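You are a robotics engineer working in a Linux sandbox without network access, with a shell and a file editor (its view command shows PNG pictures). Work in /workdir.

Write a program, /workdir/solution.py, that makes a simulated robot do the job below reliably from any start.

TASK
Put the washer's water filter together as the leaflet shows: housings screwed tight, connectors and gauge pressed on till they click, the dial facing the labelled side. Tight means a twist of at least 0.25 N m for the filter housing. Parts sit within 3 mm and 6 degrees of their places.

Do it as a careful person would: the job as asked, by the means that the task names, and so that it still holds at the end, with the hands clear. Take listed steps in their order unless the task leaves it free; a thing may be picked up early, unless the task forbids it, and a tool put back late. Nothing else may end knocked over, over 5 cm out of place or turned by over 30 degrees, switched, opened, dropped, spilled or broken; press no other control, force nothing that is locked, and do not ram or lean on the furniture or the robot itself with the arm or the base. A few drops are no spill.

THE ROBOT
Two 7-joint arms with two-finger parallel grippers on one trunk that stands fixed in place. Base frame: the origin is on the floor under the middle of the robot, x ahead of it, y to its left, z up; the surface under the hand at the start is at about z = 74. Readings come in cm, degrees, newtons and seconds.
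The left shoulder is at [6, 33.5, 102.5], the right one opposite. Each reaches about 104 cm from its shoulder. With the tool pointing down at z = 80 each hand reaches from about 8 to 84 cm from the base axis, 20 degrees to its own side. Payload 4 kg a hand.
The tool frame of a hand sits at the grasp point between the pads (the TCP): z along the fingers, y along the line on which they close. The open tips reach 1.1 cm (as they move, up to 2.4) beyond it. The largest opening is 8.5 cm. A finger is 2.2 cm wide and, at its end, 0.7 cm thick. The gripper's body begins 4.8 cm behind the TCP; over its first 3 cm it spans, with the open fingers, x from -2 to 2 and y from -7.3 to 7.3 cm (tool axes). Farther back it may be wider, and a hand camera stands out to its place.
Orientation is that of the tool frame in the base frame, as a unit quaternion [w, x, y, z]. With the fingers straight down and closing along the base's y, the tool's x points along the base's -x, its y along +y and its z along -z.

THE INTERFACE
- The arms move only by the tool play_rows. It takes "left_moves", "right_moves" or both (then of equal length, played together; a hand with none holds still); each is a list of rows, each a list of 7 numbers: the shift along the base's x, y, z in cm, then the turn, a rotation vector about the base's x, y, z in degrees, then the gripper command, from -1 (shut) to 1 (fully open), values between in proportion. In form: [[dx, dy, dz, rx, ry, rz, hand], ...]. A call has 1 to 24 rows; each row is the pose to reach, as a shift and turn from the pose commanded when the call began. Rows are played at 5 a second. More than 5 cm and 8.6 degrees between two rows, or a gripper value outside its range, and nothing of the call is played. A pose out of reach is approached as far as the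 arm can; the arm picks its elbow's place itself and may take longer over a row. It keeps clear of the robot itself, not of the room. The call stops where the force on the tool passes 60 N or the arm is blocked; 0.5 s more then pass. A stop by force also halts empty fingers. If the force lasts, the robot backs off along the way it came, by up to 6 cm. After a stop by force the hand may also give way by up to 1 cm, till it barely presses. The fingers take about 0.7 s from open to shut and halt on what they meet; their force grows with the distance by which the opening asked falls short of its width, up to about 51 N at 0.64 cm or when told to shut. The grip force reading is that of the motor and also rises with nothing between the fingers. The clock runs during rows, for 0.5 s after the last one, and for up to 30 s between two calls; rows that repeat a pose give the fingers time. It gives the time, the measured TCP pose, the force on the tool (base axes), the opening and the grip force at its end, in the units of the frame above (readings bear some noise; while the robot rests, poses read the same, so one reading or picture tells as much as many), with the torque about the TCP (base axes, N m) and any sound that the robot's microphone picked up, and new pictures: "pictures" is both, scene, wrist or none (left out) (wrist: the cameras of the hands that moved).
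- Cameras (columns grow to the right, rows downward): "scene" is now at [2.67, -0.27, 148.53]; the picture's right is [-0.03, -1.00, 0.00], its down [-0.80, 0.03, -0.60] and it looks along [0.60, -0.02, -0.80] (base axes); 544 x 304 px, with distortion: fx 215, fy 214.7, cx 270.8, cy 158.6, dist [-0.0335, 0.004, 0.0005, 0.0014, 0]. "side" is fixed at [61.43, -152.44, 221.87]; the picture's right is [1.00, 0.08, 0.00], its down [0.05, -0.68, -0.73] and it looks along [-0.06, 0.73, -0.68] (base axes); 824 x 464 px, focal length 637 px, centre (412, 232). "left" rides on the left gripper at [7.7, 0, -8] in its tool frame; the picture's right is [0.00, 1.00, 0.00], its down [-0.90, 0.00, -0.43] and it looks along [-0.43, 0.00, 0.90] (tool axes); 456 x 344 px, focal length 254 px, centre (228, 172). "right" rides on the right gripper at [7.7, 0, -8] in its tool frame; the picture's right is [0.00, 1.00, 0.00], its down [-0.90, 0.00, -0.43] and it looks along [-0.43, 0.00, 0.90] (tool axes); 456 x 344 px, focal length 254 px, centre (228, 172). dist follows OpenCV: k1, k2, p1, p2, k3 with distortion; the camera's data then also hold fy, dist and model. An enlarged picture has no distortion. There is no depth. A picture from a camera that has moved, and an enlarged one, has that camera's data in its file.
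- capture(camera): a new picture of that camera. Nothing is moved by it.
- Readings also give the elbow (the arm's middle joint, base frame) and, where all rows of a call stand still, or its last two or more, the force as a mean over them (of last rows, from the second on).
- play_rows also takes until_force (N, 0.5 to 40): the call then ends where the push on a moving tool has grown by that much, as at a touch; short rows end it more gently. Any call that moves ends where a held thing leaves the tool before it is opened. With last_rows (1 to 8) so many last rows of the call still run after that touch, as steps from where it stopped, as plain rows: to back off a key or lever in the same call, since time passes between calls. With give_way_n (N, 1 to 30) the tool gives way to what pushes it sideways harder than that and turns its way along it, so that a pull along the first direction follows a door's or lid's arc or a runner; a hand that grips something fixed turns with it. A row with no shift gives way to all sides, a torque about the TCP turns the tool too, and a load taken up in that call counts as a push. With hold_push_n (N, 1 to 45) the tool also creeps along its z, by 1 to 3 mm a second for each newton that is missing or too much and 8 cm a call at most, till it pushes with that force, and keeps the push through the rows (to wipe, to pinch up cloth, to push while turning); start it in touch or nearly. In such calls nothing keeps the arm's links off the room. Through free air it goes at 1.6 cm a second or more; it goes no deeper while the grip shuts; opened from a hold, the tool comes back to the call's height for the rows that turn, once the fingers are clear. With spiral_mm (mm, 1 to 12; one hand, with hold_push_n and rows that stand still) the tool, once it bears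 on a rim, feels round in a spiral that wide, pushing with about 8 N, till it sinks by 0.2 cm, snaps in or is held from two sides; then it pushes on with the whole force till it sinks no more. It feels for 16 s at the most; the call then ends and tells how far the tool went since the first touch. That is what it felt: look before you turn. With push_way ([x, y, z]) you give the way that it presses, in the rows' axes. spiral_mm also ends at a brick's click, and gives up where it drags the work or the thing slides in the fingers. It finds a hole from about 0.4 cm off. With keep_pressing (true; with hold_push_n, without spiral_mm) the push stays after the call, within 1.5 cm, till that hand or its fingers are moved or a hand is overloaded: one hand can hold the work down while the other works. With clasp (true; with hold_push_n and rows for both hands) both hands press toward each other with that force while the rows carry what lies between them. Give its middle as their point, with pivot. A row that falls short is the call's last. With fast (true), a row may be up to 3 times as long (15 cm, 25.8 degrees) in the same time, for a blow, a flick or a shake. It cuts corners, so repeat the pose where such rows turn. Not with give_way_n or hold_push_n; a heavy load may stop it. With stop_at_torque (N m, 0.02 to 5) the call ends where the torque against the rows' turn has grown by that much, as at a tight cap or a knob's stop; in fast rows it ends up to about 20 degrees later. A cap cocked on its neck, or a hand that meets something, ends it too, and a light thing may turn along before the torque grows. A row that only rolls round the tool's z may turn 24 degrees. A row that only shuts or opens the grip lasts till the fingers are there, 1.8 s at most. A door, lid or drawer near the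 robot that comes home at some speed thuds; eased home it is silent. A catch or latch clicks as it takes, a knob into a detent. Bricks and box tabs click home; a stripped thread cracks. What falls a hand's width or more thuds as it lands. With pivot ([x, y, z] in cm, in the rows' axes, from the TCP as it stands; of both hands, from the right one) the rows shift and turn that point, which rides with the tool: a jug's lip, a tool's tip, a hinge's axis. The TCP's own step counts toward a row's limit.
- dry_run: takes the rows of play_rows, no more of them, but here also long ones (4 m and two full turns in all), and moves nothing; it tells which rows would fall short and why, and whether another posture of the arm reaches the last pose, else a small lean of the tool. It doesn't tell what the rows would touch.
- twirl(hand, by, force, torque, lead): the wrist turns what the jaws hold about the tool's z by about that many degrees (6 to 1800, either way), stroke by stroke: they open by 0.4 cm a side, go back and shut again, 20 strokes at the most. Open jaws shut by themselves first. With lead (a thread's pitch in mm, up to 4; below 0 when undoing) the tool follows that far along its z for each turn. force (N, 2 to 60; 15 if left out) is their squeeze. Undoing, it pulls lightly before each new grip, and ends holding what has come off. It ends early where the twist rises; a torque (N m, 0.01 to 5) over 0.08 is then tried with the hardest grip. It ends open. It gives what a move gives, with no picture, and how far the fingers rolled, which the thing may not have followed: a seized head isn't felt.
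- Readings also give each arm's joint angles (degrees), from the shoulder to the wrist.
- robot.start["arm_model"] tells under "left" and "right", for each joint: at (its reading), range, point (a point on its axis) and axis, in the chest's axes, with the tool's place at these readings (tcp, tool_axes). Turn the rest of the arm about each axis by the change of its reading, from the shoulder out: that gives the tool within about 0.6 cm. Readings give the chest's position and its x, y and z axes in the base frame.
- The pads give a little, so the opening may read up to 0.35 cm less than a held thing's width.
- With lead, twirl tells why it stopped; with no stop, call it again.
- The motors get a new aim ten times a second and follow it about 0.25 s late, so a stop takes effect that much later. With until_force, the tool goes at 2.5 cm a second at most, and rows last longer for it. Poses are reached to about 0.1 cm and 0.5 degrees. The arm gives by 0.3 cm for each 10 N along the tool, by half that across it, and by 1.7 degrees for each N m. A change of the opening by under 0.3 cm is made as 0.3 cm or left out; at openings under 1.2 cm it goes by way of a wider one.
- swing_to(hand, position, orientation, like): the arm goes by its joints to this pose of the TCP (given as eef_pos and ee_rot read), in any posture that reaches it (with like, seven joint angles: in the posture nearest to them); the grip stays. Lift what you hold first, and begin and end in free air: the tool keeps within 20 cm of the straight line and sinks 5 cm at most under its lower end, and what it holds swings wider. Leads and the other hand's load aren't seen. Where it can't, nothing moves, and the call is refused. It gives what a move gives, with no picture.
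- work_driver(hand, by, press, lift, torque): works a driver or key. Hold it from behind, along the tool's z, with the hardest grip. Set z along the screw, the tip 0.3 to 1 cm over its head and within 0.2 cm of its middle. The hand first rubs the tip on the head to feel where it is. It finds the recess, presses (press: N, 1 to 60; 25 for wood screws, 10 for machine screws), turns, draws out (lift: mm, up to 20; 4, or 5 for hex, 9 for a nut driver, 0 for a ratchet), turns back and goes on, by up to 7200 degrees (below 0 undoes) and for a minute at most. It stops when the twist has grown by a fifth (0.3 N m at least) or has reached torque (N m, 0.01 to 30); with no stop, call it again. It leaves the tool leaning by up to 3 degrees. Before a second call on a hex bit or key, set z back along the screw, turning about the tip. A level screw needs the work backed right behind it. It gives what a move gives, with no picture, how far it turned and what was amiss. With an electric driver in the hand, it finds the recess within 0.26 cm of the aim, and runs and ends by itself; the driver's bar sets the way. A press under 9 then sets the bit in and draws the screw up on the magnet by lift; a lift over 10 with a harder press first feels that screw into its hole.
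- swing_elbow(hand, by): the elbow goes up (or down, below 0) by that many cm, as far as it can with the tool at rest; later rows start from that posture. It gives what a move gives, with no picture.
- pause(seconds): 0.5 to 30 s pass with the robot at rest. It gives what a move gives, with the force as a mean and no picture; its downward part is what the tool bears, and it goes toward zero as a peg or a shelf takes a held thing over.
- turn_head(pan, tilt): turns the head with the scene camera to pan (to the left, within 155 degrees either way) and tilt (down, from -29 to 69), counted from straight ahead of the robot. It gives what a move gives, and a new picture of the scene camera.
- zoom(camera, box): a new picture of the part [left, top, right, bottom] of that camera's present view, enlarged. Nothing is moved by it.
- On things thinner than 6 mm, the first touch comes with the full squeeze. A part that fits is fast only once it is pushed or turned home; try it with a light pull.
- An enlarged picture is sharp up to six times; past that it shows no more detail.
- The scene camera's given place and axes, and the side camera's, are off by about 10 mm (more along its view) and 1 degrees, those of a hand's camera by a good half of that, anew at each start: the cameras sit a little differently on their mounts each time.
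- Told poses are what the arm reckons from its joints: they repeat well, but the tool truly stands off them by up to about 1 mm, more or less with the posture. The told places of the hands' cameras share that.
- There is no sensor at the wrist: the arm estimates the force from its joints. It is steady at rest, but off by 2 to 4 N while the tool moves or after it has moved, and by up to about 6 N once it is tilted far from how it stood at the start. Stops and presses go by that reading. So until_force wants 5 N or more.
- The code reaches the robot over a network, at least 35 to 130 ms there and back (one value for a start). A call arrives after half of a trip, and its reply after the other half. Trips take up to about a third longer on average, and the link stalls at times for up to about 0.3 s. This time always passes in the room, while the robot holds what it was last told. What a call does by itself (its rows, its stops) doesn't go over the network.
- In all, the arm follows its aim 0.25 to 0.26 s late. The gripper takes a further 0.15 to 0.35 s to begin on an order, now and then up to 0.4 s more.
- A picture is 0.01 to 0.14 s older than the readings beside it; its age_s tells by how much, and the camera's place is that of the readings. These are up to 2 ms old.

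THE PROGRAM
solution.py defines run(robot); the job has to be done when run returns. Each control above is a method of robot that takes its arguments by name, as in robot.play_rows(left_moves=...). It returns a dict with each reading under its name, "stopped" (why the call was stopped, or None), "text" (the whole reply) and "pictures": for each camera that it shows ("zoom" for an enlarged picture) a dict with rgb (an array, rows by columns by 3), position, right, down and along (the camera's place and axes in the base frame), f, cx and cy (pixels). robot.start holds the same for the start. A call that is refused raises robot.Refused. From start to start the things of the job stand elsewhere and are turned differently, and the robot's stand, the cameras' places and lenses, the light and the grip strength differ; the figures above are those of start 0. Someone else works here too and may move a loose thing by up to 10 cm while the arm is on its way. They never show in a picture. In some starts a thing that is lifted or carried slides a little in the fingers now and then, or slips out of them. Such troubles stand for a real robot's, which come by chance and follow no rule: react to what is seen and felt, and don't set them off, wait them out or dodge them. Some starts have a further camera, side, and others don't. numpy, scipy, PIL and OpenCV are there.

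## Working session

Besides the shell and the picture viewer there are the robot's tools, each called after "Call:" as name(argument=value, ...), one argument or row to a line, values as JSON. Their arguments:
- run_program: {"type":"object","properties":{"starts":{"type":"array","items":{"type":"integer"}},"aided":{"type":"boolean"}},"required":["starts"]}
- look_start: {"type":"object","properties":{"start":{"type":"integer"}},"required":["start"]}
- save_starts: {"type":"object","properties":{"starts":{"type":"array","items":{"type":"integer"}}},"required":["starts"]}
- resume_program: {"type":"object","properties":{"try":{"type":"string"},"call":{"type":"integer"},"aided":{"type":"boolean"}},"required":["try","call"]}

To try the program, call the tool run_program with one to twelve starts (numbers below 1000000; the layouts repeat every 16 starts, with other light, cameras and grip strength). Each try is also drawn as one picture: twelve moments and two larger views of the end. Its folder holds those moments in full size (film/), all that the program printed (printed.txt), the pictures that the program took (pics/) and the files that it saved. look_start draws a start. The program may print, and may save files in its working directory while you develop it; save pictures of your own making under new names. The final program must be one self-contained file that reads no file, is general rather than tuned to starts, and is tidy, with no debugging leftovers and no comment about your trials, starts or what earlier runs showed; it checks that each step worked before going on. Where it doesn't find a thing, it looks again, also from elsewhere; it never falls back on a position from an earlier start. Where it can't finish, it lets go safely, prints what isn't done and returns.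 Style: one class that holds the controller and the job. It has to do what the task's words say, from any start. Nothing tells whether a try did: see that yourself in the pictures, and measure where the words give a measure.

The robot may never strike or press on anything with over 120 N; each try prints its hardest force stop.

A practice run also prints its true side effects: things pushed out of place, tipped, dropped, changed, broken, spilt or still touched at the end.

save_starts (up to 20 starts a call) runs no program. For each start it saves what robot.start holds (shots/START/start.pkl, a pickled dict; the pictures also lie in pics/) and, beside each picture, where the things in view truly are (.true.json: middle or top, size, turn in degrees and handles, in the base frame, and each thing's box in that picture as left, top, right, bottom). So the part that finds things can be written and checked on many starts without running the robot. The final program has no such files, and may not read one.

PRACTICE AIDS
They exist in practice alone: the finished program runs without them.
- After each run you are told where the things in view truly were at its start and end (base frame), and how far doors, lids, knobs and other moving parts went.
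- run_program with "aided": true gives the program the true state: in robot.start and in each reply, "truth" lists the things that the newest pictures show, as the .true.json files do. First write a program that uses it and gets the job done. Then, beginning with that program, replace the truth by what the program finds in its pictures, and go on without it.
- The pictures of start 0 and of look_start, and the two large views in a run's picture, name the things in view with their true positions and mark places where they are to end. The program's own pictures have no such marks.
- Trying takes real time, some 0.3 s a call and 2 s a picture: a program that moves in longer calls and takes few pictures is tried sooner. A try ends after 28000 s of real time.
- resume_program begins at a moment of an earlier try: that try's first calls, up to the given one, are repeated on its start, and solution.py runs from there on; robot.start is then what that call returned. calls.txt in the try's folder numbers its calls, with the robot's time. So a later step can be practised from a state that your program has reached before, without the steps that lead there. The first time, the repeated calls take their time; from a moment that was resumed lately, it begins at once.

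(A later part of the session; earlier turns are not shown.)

View /tmp/o.png

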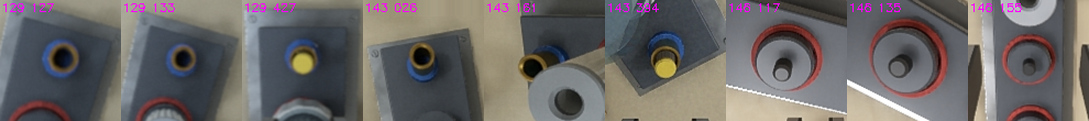

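```bash
cd /workdir && cmp solution.py bak/035/solution_clean.py && echo same && wc -l solution.py && ls && ls runs 2>/dev/null | tail -20
```

```text
same
1654 solution.py
bak
build.sh
exp
pics
runs
shots
solution.py
src
start0
tools
view
033_start133
033_start134
033_start135
033_start136
033_start137
033_start151
033_start77783
034_start129
035_start129
035_start138
035_start139
035_start140
035_start141
035_start142
035_start143
035_start144
035_start145
035_start146
035_start147
035_start148
```

```bash
cd /workdir && sed -n 1,520p solution.py
```

```text
"""Puts the washer's water filter together as its leaflet shows.

Lengths are in cm and angles in degrees. A pose is a 4 x 4 matrix; most helpers also take
stacks of them. Everything on the table is modelled by convex pieces, which serve both to
find it in pictures and to keep the hands clear of it.
"""
import re
from types import SimpleNamespace

import cv2
import numpy as np
from scipy.ndimage import gaussian_filter1d
from scipy.optimize import least_squares
from scipy.spatial.transform import Rotation

UP = np.array([0.0, 0.0, 1.0])


# ------------------------------------------------------------------------------------ poses

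def shift(x=0.0, y=0.0, z=0.0):
    x, y, z = np.broadcast_arrays(x, y, z)
    pose = np.tile(np.eye(4), x.shape + (1, 1))
    pose[..., :3, 3] = np.stack([x, y, z], -1)
    return pose


def turn(axis, degrees):
    i, j = {'x': (1, 2), 'y': (2, 0), 'z': (0, 1)}[axis]
    angle = np.radians(degrees)
    pose = np.tile(np.eye(4), np.shape(angle) + (1, 1))
    pose[..., i, i] = pose[..., j, j] = np.cos(angle)
    pose[..., j, i], pose[..., i, j] = np.sin(angle), -np.sin(angle)
    return pose


def twist(six):
    """The pose of a shift followed by a rotation vector."""
    pose = shift(*six[:3])
    pose[:3, :3] = Rotation.from_rotvec(six[3:], degrees=True).as_matrix()
    return pose


def step_between(start, end):
    """The shift and the rotation vector, in base axes, that lead from one pose to another."""
    rotation = Rotation.from_matrix(end[:3, :3] @ start[:3, :3].T)
    return np.r_[end[:3, 3] - start[:3, 3], rotation.as_rotvec(degrees=True)]


def line(start, end, count):
    """Evenly spaced poses after start, up to end."""
    step = step_between(start, end)
    base = shift(*-start[:3, 3]) @ start
    return [shift(*start[:3, 3]) @ twist(step * k / count) @ base for k in range(1, count + 1)]


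def row_share(start, end, pace=1.0):
    """How many of the longest rows it takes from one pose to another."""
    step = step_between(start, end)
    return max(length(step[:3]) / 4.8 / pace, length(step[3:]) / 8.3)


def apply(pose, points):
    return points @ np.swapaxes(pose[..., :3, :3], -1, -2) + pose[..., None, :3, 3]


def place(pose, point):
    return pose[..., :3, :3] @ point + pose[..., :3, 3]


def length(vectors):
    return np.linalg.norm(vectors, axis=-1)


def unit(vectors):
    return vectors / np.maximum(length(vectors), 1e-9)[..., None]


def tilt(pose):
    """Angle between a pose's z axis and the vertical."""
    return np.degrees(np.arccos(np.clip(pose[..., 2, 2], -1, 1)))


def heading(pose):
    """The turn about the vertical of an upright or downward pose."""
    return np.degrees(np.arctan2(-pose[..., 0, 1], pose[..., 1, 1]))


def pointing_down(yaw, lean=0.0):
    """A tool orientation; with lean, the fingers swing away from the hand camera's side."""
    return turn('z', yaw) @ turn('y', 180.0 - lean)


# ------------------------------------------------------------------------------------- arms

SIDES = {'left': 1, 'right': -1}
SHOULDER = np.array([6.0, 33.0, 102.48])
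UPPER_ARM, FOREARM, WRIST_TO_TCP = 42.07, 31.43, 30.95
LINK_OFFSETS = (1.18, -1.3)
JOINT_LOW = np.array([-165, 0, -165, 8, -150, 10, -168])
JOINT_HIGH = np.array([165, 120, 165, 143, 150, 115, 168])
SWIVEL = 22.0           # how far the elbow is held out from its highest place
SWIVEL_PLAY = 14.0      # and by how much it may wander
FULL_OPENING = 8.5
LENS = shift(7.7, 0, -8) @ turn('y', -25.6) @ turn('z', 90)
SIGHT_LINE = np.array([(2.5, 0, -2.2, .5), (4.6, 0, -4.6, .5)])


def shoulder(hand):
    return SHOULDER * (1, SIDES[hand], 1)


def wrist_offset(hand, poses):
    return poses[..., :3, 3] - WRIST_TO_TCP * poses[..., :3, 2] - shoulder(hand)


def elbow_axes(hand, reach):
    """The directions up and outward, square to the line from shoulder to wrist."""
    along = unit(reach)
    up = unit(UP - along[..., 2:] * along)
    return up, np.cross(up, along) * SIDES[hand]


def zyz(matrix):
    return np.degrees(np.stack([np.arctan2(matrix[..., 1, 2], matrix[..., 0, 2]),
                                np.arccos(np.clip(matrix[..., 2, 2], -1, 1)),
                                np.arctan2(matrix[..., 2, 1], -matrix[..., 2, 0])], -1))


def plain_joints(hand, poses, swivel):
    """Elbow-up inverse kinematics of an arm without sideways offsets; beyond reach joint 4 is 0."""
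    reach = wrist_offset(hand, poses)
    span = length(reach)[..., None]
    up, out = elbow_axes(hand, reach)
    near = np.clip((UPPER_ARM ** 2 - FOREARM ** 2 + span ** 2) / (2 * span * UPPER_ARM), -.9999, .9999)
    aside = np.cos(np.radians(swivel)) * up + np.sin(np.radians(swivel)) * out
    z = near * reach / span + np.sqrt(1 - near ** 2) * aside
    x = unit(reach - z * np.sum(reach * z, -1, keepdims=True))
    upper = np.stack([x, np.cross(z, x), z], -1)
    bend = (span[..., 0] ** 2 - UPPER_ARM ** 2 - FOREARM ** 2) / (2 * UPPER_ARM * FOREARM)
    elbow = np.degrees(np.arccos(np.clip(bend, -1, 1)))
    lower = upper @ turn('y', elbow)[..., :3, :3]
    wrist = np.swapaxes(lower, -1, -2) @ (poses @ turn('z', 180))[..., :3, :3]
    side = SIDES[hand]
    return np.concatenate([zyz(upper) * (-side, 1, side), elbow[..., None], zyz(wrist) * (side, 1, side)], -1)


def pose_for(hand, joints, offsets=LINK_OFFSETS):
    """Forward kinematics."""
    side = SIDES[hand]
    q = np.moveaxis(joints * (-side, 1, side, 1, side, 1, side), -1, 0)
    return (shift(*shoulder(hand)) @ turn('z', q[0]) @ turn('y', q[1]) @ shift(y=side * offsets[0])
            @ turn('z', q[2]) @ shift(z=UPPER_ARM) @ turn('y', q[3]) @ shift(0, side * offsets[1], FOREARM)
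            @ turn('z', q[4]) @ turn('y', q[5]) @ turn('z', q[6] + 180) @ shift(z=WRIST_TO_TCP))


def joints_for(hand, poses, swivel=SWIVEL):
    """Inverse kinematics, corrected once for the links' sideways offsets."""
    joints = plain_joints(hand, poses, swivel)
    corrected = poses.copy()
    corrected[..., :3, 3] -= (pose_for(hand, joints) - pose_for(hand, joints, (0, 0)))[..., :3, 3]
    return plain_joints(hand, corrected, swivel)


def slack(hand, poses):
    """Degrees by which the worst joint stays in its working range, wherever the elbow wanders."""
    joints = np.stack([joints_for(hand, poses, SWIVEL + play) for play in (-SWIVEL_PLAY, SWIVEL_PLAY)])
    off_trunk = 3 * (wrist_offset(hand, poses)[..., 0] - 12)
    return np.minimum(np.minimum(joints - JOINT_LOW, JOINT_HIGH - joints).min(axis=(0, -1)), off_trunk)


def within_reach(hand, poses, margin=1.0):
    """The poses, drawn level toward the shoulder where the arm would be stretched."""
    reach = wrist_offset(hand, poses)
    allowed = np.sqrt(np.maximum((UPPER_ARM + FOREARM - margin) ** 2 - reach[..., 2] ** 2, 0))
    back = unit(reach[..., :2]) * np.maximum(length(reach[..., :2]) - allowed, 0)[..., None]
    return shift(-back[..., 0], -back[..., 1]) @ poses


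def standoff(hand, grasps):
    """From where a hand looks at what it is about to take."""
    return within_reach(hand, grasps @ shift(z=-8), 1.5)


def tip_reach(opening):
    """How far the fingertips stand beyond the TCP."""
    return np.sqrt(5.75 ** 2 - (opening / 2 - 0.55) ** 2) - 3.3


def hand_spheres(opening):
    """Spheres (x, y, z, radius) in the tool frame that cover fingers, body, cameras and wrist."""
    half, tip = opening / 2, tip_reach(opening)
    finger = [(x, half + y, tip - back, 0) for x in (-1.1, -.37, .37, 1.1)
              for back, thick in ((0, .7), (.7, .8), (1.4, 1.15), (2.4, 1.3), (3.5, 1.3)) for y in (0, thick)]
    links = [(x, y, z, 1.1) for x in (-.7, .7)
             for y, z in ((half + 1.1, tip - 4.3), (half + 2.1, tip - 5.6), (half * .6 + 3.7, tip * .5 - 6.3))]
    one_side = np.array(finger + links + [(0, 3, -6.9, 2.1), (0, 5, -9, 2), (6, 3.3, -14, 2.3)])
    middle = [(0, 0, -6.9, 2.1), (0, 0, -10.5, 4.2), (0, 0, -14, 4.4), (0, 0, -19, 4.6), (0, 0, -25, 5.5),
              (0, 0, -31, 6), (8, 0, -8.8, 1.9), (6, 0, -10.5, 1.6), (6, 0, -14, 2.3), (-4.3, 0, -10.5, 2.2)]
    return np.vstack([one_side, one_side * (1, -1, 1, 1), middle])


# ----------------------------------------------------------------------------------- shapes

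def turned(profile, colour, at=np.eye(4), core=(0.0, 0.0)):
    """A convex piece: (height, radius) pairs swept round a rectangle of half sides core."""
    profile, core = np.array(profile, float), np.array(core, float)
    angles = (np.arange(48) + .5) * np.pi / 24
    round_ = np.stack([np.cos(angles), np.sin(angles)], -1)
    corners = np.vstack([np.c_[np.sign(round_) * core + radius * round_, np.full(48, z)] for z, radius in profile])
    corners = apply(at, corners)
    middle = corners.mean(0)
    return SimpleNamespace(profile=profile, core=core, colour=colour, inverse=np.linalg.inv(at), corners=corners,
                           middle=middle, size=length(corners - middle).max())


def post(radius, bottom, top, colour, x=0.0, y=0.0, bevel=0.0):
    return turned([(bottom, radius), (top - bevel - 1e-3, radius), (top, radius - bevel)], colour, shift(x, y))


def block(xs, ys, bottom, top, colour, at=np.eye(4)):
    core = (np.ptp(xs) / 2 - .1, np.ptp(ys) / 2 - .1)
    return turned([(bottom, .1), (top, .1)], colour, at @ shift(np.mean(xs), np.mean(ys)), core)


def grounded(piece):
    """The piece, drawn as it is but solid down into the table."""
    piece.profile[0, 0] = -5
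    return piece


def distance_to(piece, points):
    """Signed distance of points, given in the frame of the piece's thing."""
    local = points @ piece.inverse[:3, :3].T + piece.inverse[:3, 3]
    heights, radii = piece.profile.T
    beside = np.abs(local[..., :2]) - piece.core
    across = (length(np.maximum(beside, 0)) + np.minimum(beside.max(-1), 0)
              - np.interp(local[..., 2], heights, radii))
    along = np.maximum(heights[0] - local[..., 2], local[..., 2] - heights[-1])
    return np.hypot(np.maximum(across, 0), np.maximum(along, 0)) + np.minimum(np.maximum(across, along), 0)


def clearance(poses, spheres, things):
    """For each pose, the least gap (up to 3 cm) between the things and spheres or points that ride on it."""
    points = apply(poses, spheres[:, :3])
    radii = np.broadcast_to(spheres[:, 3:].sum(1), points.shape[:-1])
    gaps = np.full(radii.shape, 3.0)
    for thing in things:
        local = (points - thing.pose[:3, 3]) @ thing.pose[:3, :3]
        near = length(np.maximum(np.abs(local - thing.middle) - thing.half_sides, 0)) - radii < 3
        if near.any():
            nearest = np.min([distance_to(piece, local[near]) for piece in thing.pieces], 0)
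            gaps[near] = np.minimum(gaps[near], nearest - radii[near])
    return gaps.min(-1)


def lowest(poses, spheres):
    return (apply(poses, spheres[:, :3])[..., 2] - spheres[:, 3:].sum(1)).min(-1)


def raised_to(level, poses, spheres):
    """The poses, lifted where any of the spheres lies under the level."""
    return shift(z=np.maximum(level - lowest(poses, spheres), 0)) @ poses


# ----------------------------------------------------------------------------------- things
# The manifold's frame has its origin on the table under the middle boss, x away from the
# labelled side and y toward IN. A part's frame has its origin at its foot and z up its axis.

TABLE = 74.0
WORK_AREA = np.array([[20.0, -66.0], [112.0, 66.0]])
SAFE_AREA = WORK_AREA + [[28], [-28]]       # well in from the table's edges
BOSSES = {'sediment': (8.2, 'cream'), 'carbon': (0.0, 'black'), 'resin': (-8.2, 'orange')}
PORTS = {'inlet': (14.6, 'blue'), 'outlet': (-14.6, 'green')}
GAUGE_PORT = -19.2
BOSS_TOP, SPIGOT_TOP, PORT_TOP, GAUGE_PORT_TOP, RACK_TOP = 4.3, 5.8, 5.3, 4.35, 1.2

MANIFOLD = [block((-5.2, 5.2), (-22.5, 18.5), 0, .3, None), block((-3.6, 3.6), (-20.9, 16.9), .3, 2.65, 'dark'),
            block((-3.6, 3.6), (-20.9, 16.9), 2.65, 2.7, 'dark'),
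            *(post(2.2, 2.7, BOSS_TOP, 'dark', y=y, bevel=.2) for y, _ in BOSSES.values()),
            *(post(.65, BOSS_TOP, SPIGOT_TOP, colour, y=y, bevel=.2) for y, colour in BOSSES.values()),
            *(post(1.4, 2.7, 3.5, colour, y=y) for y, colour in PORTS.values()),
            *(post(1.03, 3.5, PORT_TOP, 'brass', y=y, bevel=.1) for y, _ in PORTS.values()),
            post(.88, 2.7, GAUGE_PORT_TOP, 'brass', y=GAUGE_PORT, bevel=.1)]
LABELS = [block((-3.6, -3.4), (-16.5, 16.5), 1.0, 2.1, None)]
RACK = [block((9.12, 13.86), (-8.45, 18.45), 0, .45, 'wood'),
        *(block(rail, (-6.6, 16.5), .45, RACK_TOP, 'wood') for rail in ((10.1, 10.68), (12.3, 12.88)))]
STAND = [block((9.5, 13.5), (-24.1, -11.8), 0, .8, 'wood'),
         post(1.18, .8, 2.05, 'wood', 11.5, -14.8), post(1.0, .8, 2.3, 'wood', 11.5, -20.8)]
FIXTURES = [grounded(piece) for piece in MANIFOLD + RACK + STAND]
LEAFLET = [block((0, .4), (-21, 21), 0, 30.5, 'white', turn('y', 30))]
SPINS = turn('z', np.arange(0, 360, 15))
FACINGS = turn('z', np.array([0, 180]))
ROUND = turn('z', np.arange(0, 360, 10))


def leanings(angles, count):
    """No turn, and tilts by each of the angles in so many directions."""
    about = turn('z', np.arange(count) * 360 / count)[:, None]
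    return np.concatenate([[np.eye(4)], *(about @ turn('y', np.array(angles)) @ np.linalg.inv(about))])


def either_way_up(height):
    return np.concatenate([SPINS, shift(z=height) @ turn('x', 180) @ SPINS])


def fingers(opening):
    """The two fingers, in the tool frame."""
    half, tip = opening / 2, tip_reach(opening)
    return [block((-1.2, 1.2), (side * half, side * (half + thick)), tip - 8, tip - back, None)
            for side in (-1, 1) for back, thick in ((0, .8), (1.2, 1.4), (3.5, 3.5))]


def make_hold(height, lean, depth, width, final=False, at=np.eye(4), cost=0.0):
    """A grasp across a part's axis with the fingertips depth beyond it; a final one can seat the part."""
    pose = at @ shift(z=height) @ pointing_down(0, lean) @ shift(z=depth - tip_reach(width))
    end_on = abs(unit((pose @ LENS - pose)[:3, 3])[2]) > .9       # the camera then sees little of the part
    return SimpleNamespace(pose=pose, width=width, final=final, cost=cost + 6 * end_on)


def top_holds(height, depth, width, final_lean):
    return [make_hold(height, lean, depth * np.cos(np.radians(2 * lean)), width, abs(lean) <= final_lean)
            for lean in (0, -15, 15, -30, 30)]


def side_holds(heights, radius, width, final_lean=0, at=np.eye(4)):
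    """Grasps of a lying part, as deep as the table allows and less so."""
    holds = []
    for lean in range(45, 136, 15):
        angle = np.radians(lean)
        depth = min(1.2, (radius - .13 - 1.1 * abs(np.cos(angle))) / np.sin(angle))
        holds += [make_hold(height, sign * lean, depth - less, width, lean <= final_lean, at, 6 * less)
                  for height in heights for sign in (1, -1) for less in (0, min(radius / 3, .5))]
    return holds


def end_holds(height, depths):
    """Grasps of a lying part from end to end."""
    return [make_hold(0, 0, depth, height, at=shift(z=height / 2) @ turn('x', 90) @ facing)
            for depth in depths for facing in FACINGS]


def make_thing(name, pieces, key, rests, **more):
    """Something to look for by its key piece's colour; each way to rest is a stack of poses."""
    points = np.vstack([piece.corners for piece in pieces])
    return SimpleNamespace(name=name, pieces=pieces, key=key, rests=rests, pose=None, points=points, misses=[],
                           middle=(points.min(0) + points.max(0)) / 2, half_sides=np.ptp(points, axis=0) / 2, **more)


def make_part(kind, name, pieces, key, holds, y, levels, radius=None, standing=(0,), spins=SPINS,
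              rolls=np.eye(4)[None], more_rests=()):
    """A part with its seat at y; its foot has the given levels as it enters, first rests and is home.

    It looks the same after any of its spins, and its rolls are the turns that a grip does not prevent.
    """
    height = max(piece.corners[:, 2].max() for piece in pieces)
    centred = shift(z=-height / 2)
    standing = [shift(z=height / 2) @ turn('y', [angle]) @ centred for angle in standing]
    lying = [shift(z=radius) @ ROUND @ turn('y', -90) @ centred] if radius else []
    return make_thing(name, pieces, pieces[key], [*standing, *lying, *more_rests], kind=kind, holds=holds, spins=spins,
                      rolls=rolls, height=height, entry=levels[0], rest=levels[1], seat=shift(0, y, levels[2]),
                      stands=bool(standing), lying=np.reshape(lying, (-1, 4, 4))[::3], seated=False, vain_searches=0)


def ring(name, y):
    pieces = [turned([(0, 2.5), (.07, 2.68), (.25, 2.75), (.43, 2.68), (.5, 2.5)], 'red'), post(2.25, .24, .26, None)]
    holds = [make_hold(0, 0, .16, .77, True, shift(0, 2.36, .25) @ facing) for facing in FACINGS]
    return make_part('ring', f'sealing ring of the {name} stage', pieces, 0, holds, y, (SPIGOT_TOP, BOSS_TOP, 2.65))


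def cartridge(name, y, colour):
    pieces = [post(1.89, 0, .5, 'grey'), post(1.87, .5, 7.5, colour), post(1.89, 7.5, 8, 'grey', bevel=.1)]
    holds = top_holds(6.9, 1.0, 3.78, 30) + side_holds([6.2], 1.89, 3.78, 45) + end_holds(8.0, (0, .6))
    return make_part('cartridge', f'{name} cartridge', pieces, 1, holds, y, (SPIGOT_TOP, BOSS_TOP, BOSS_TOP), 1.89,
                     spins=either_way_up(8))


def housing(name, y):
    pieces = [post(2.83, 0, 1.88, 'white'), turned([(1.9, 2.28), (2.7, 2.58), (9.35, 2.58), (9.65, 2.28)], 'teal'),
              post(2.8, 1.88, 1.9, 'white')]
    holds = top_holds(8.4, .8, 5.17, 0) + side_holds([5.8], 2.65, 5.17)
    levels = BOSS_TOP + 8, 3.95, 3.2
    return make_part('housing', f'housing of the {name} stage', pieces, 1, holds, y, levels, 2.76, (0, 180))


def strainer(y):
    pieces = [turned([(0, .6), (.1, .7), (.35, .7)], 'yellow'), post(.63, .35, 2.85, None),
              post(.7, 2.85, 3.2, 'yellow', bevel=.1)]
    holds = top_holds(2.65, .35, 1.35, 15) + side_holds([1.6], .7, 1.35) + end_holds(3.2, (0, .4))
    return make_part('strainer', 'strainer', pieces, 2, holds, y, (PORT_TOP, 3.5, 3.5), .7, spins=either_way_up(3.2))


def connector(name, y, colour):
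    pieces = [turned([(0, 1.38), (3.5, 1.38), (3.8, 1.09)], colour), post(.65, 3.8, 6, colour, bevel=.1)]
    holds = top_holds(5.1, .9, 1.28, 0) + side_holds([2.2], 1.38, 2.76) + end_holds(6.0, (.6, .9))
    return make_part('connector', f'{name} connector', pieces, 0, holds, y, (PORT_TOP + 1.4, PORT_TOP - .3, 3.5), 1.38)


def gauge():
    """Its dial faces along -x."""
    case = [[(-1.0, 2.1), (.77, 2.1), (.92, 1.95)], [(-1.0, 2.0), (-.99, 2.0)], [(.91, 1.97), (.92, 1.97)]]
    pieces = [turned([(0, .4), (.1, .49), (1.6, .49)], 'brass'), post(.76, 1.6, 2.6, 'brass'),
              *(turned(profile, None, shift(z=4.6) @ turn('y', 90)) for profile in case)]
    centre = shift(z=4.6)
    holds = top_holds(4.6, .8, 4.19, 30)
    for angle in (0, -40, 40):
        holds += side_holds([0], .98, 4.19, 0 if angle else 60, centre @ turn('x', angle))
    holds += [make_hold(0, lean, .5, 1.98, abs(lean) <= 60, centre @ turn('z', 90)) for lean in range(-75, 76, 15)]
    rolls = centre @ turn('x', np.arange(-15, 16, 5)) @ np.linalg.inv(centre)
    on_rim = shift(z=2.1) @ ROUND @ turn('x', 69) @ np.linalg.inv(centre)
    return make_part('gauge', 'gauge', pieces, 1, holds, GAUGE_PORT, (GAUGE_PORT_TOP, 2.85, 2.75), .98, (),
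                     FACINGS, rolls, [on_rim])


def misses_at(thing, pose):
    """How often a close look or a grip has come to nothing at that place."""
    return sum(length(place(pose - missed, thing.middle)) < 2 for missed in thing.misses)


def parts_in_order():
    """The parts, in the order of the leaflet's steps."""
    return [*(ring(name, y) for name, (y, _) in BOSSES.items()),
            *(cartridge(name, y, colour) for name, (y, colour) in BOSSES.items()),
            *(housing(name, y) for name, (y, _) in BOSSES.items()), strainer(PORTS['inlet'][0]),
            *(connector(name, y, colour) for name, (y, colour) in PORTS.items()), gauge()]


# ------------------------------------------------------------------------------------ sight
# A view holds a picture in multiples of the table's colour, which takes out exposure and
# colour cast. A colour is the mean and spread of log(red/green), log(blue/green), log(green).

COLOURS = {
    'table': ((0.0, 0.0, -.08), (.025, .045, .25)),
    'wood': ((.11, -.15, -.25), (.05, .08, .35)),
    'dark': ((-.08, .16, -.85), (.05, .08, .35)),
    'black': ((-.04, .1, -1.35), (.06, .09, .28)),
    'white': ((-.055, .11, .05), (.035, .06, .25)),
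    'cream': ((-.04, .09, -.06), (.035, .06, .22)),
    'grey': ((-.085, .17, -.15), (.04, .06, .35)),
    'teal': ((-.21, .15, -.3), (.05, .06, .2)),
    'red': ((.74, .03, -.85), (.12, .08, .3)),
    'orange': ((.33, -.63, -.55), (.06, .17, .3)),
    'yellow': ((.04, -.54, .05), (.04, .16, .22)),
    'brass': ((.15, -.57, -.5), (.06, .2, .45)),
    'green': ((-.52, -.28, -.3), (.11, .11, .35)),
    'blue': ((-.46, .59, -.55), (.12, .1, .35))}
LIKENESS, SURE_LIKENESS = .5, .72
CONTRASTS = np.array([[.25, 1.0, .5], [.25, -1.0, .5], [.25, 0.0, -1.0]], np.float32)


def camera_pose(picture):
    pose = shift(*picture['position'])
    pose[:3, :3] = Rotation.from_matrix(np.array([picture[axis] for axis in ('right', 'down', 'along')]).T).as_matrix()
    return pose


def make_view(picture, camera, things):
    """The view of an undistorted picture, taken from the given camera pose."""
    view = SimpleNamespace(camera=camera, focal=picture['f'], centre=np.array([picture['cx'], picture['cy']]) - .5,
                           rgb=picture['rgb'].astype(np.float32), hidden=np.zeros(picture['rgb'].shape[:2], bool))
    pixels = np.argwhere(~cover(view, things))[::23]
    bare = pixels[in_work_area(on_level(view, pixels[:, ::-1], TABLE))]
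    view.rgb /= np.median(view.rgb[tuple((bare if len(bare) > 50 else pixels).T)], 0) + 1e-3
    return view


def in_work_area(places):
    return np.all((places[..., :2] > WORK_AREA[0]) & (places[..., :2] < WORK_AREA[1]), -1)


def project(view, points):
    local = (points - view.camera[:3, 3]) @ view.camera[:3, :3]
    return local[..., :2] / np.maximum(local[..., 2:], 1.0) * view.focal + view.centre


def on_level(view, pixels, height):
    """Where the pixels' rays meet a level plane."""
    rays = np.insert((pixels - view.centre) / view.focal, 2, 1, -1) @ view.camera[:3, :3].T
    return view.camera[:3, 3] + rays * (height - view.camera[2, 3]) / np.minimum(rays[..., 2:], -.05)


def set_on(view, thing, pose, level):
    """The pose, slid along its line of sight till the thing's lowest point is on the level."""
    middle = place(pose, thing.middle)
    return shift(*on_level(view, project(view, middle), middle[2] + level - lowest(pose, thing.points)) - middle) @ pose


def pixels_per_cm(view, point):
    return view.focal / max((point - view.camera[:3, 3]) @ view.camera[:3, 2], 1.0)


def reframe(view, corner, size, scale):
    """The view's picture from a corner on, scaled; what lies outside it counts as hidden."""
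    warp = np.c_[np.eye(2), -np.asarray(corner)] * scale
    rgb = cv2.GaussianBlur(view.rgb, (0, 0), .45 / scale) if scale < .8 else view.rgb
    size = tuple(int(side) for side in size)
    return SimpleNamespace(camera=view.camera, focal=view.focal * scale, centre=(view.centre - corner) * scale,
                           rgb=cv2.warpAffine(rgb, warp, size, borderMode=cv2.BORDER_REPLICATE),
                           hidden=cv2.warpAffine(view.hidden.astype(np.uint8), warp, size, borderValue=1) > 0)


def close_up(view, pieces, poses, margin, scale):
    """The part of the view that shows the pieces at any of the poses, with a margin in pixels."""
    corners = np.vstack([piece.corners[::4] for piece in pieces])
    pixels = project(view, apply(np.array(poses), corners)).reshape(-1, 2).clip(0, view.hidden.shape[::-1])
    corner = np.floor(pixels.min(0) - margin)
    return reframe(view, corner, (pixels.max(0) + margin - corner) * scale + 1, scale)


def draw(view, pieces, pose):
    """Numbers each pixel by the piece that shows there, from 1; also gives the corners on each outline."""
    eye = (view.camera[:3, 3] - pose[:3, 3]) @ pose[:3, :3]
    depths = [abs(piece.middle[2] - eye[2]) + 1e-4 * length(piece.middle - eye) for piece in pieces]
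    labels, outlines = np.zeros(view.hidden.shape, np.uint8), {}
    for k in np.argsort(depths)[::-1].tolist():
        pixels = project(view, apply(pose, pieces[k].corners))
        hull = cv2.convexHull(pixels.astype(np.float32), returnPoints=False)[:, 0]
        cv2.fillConvexPoly(labels, np.round(pixels[hull] * 16).astype(np.int32), k + 1, shift=4)
        outlines[k] = pieces[k].corners[hull]
    return labels, outlines
```

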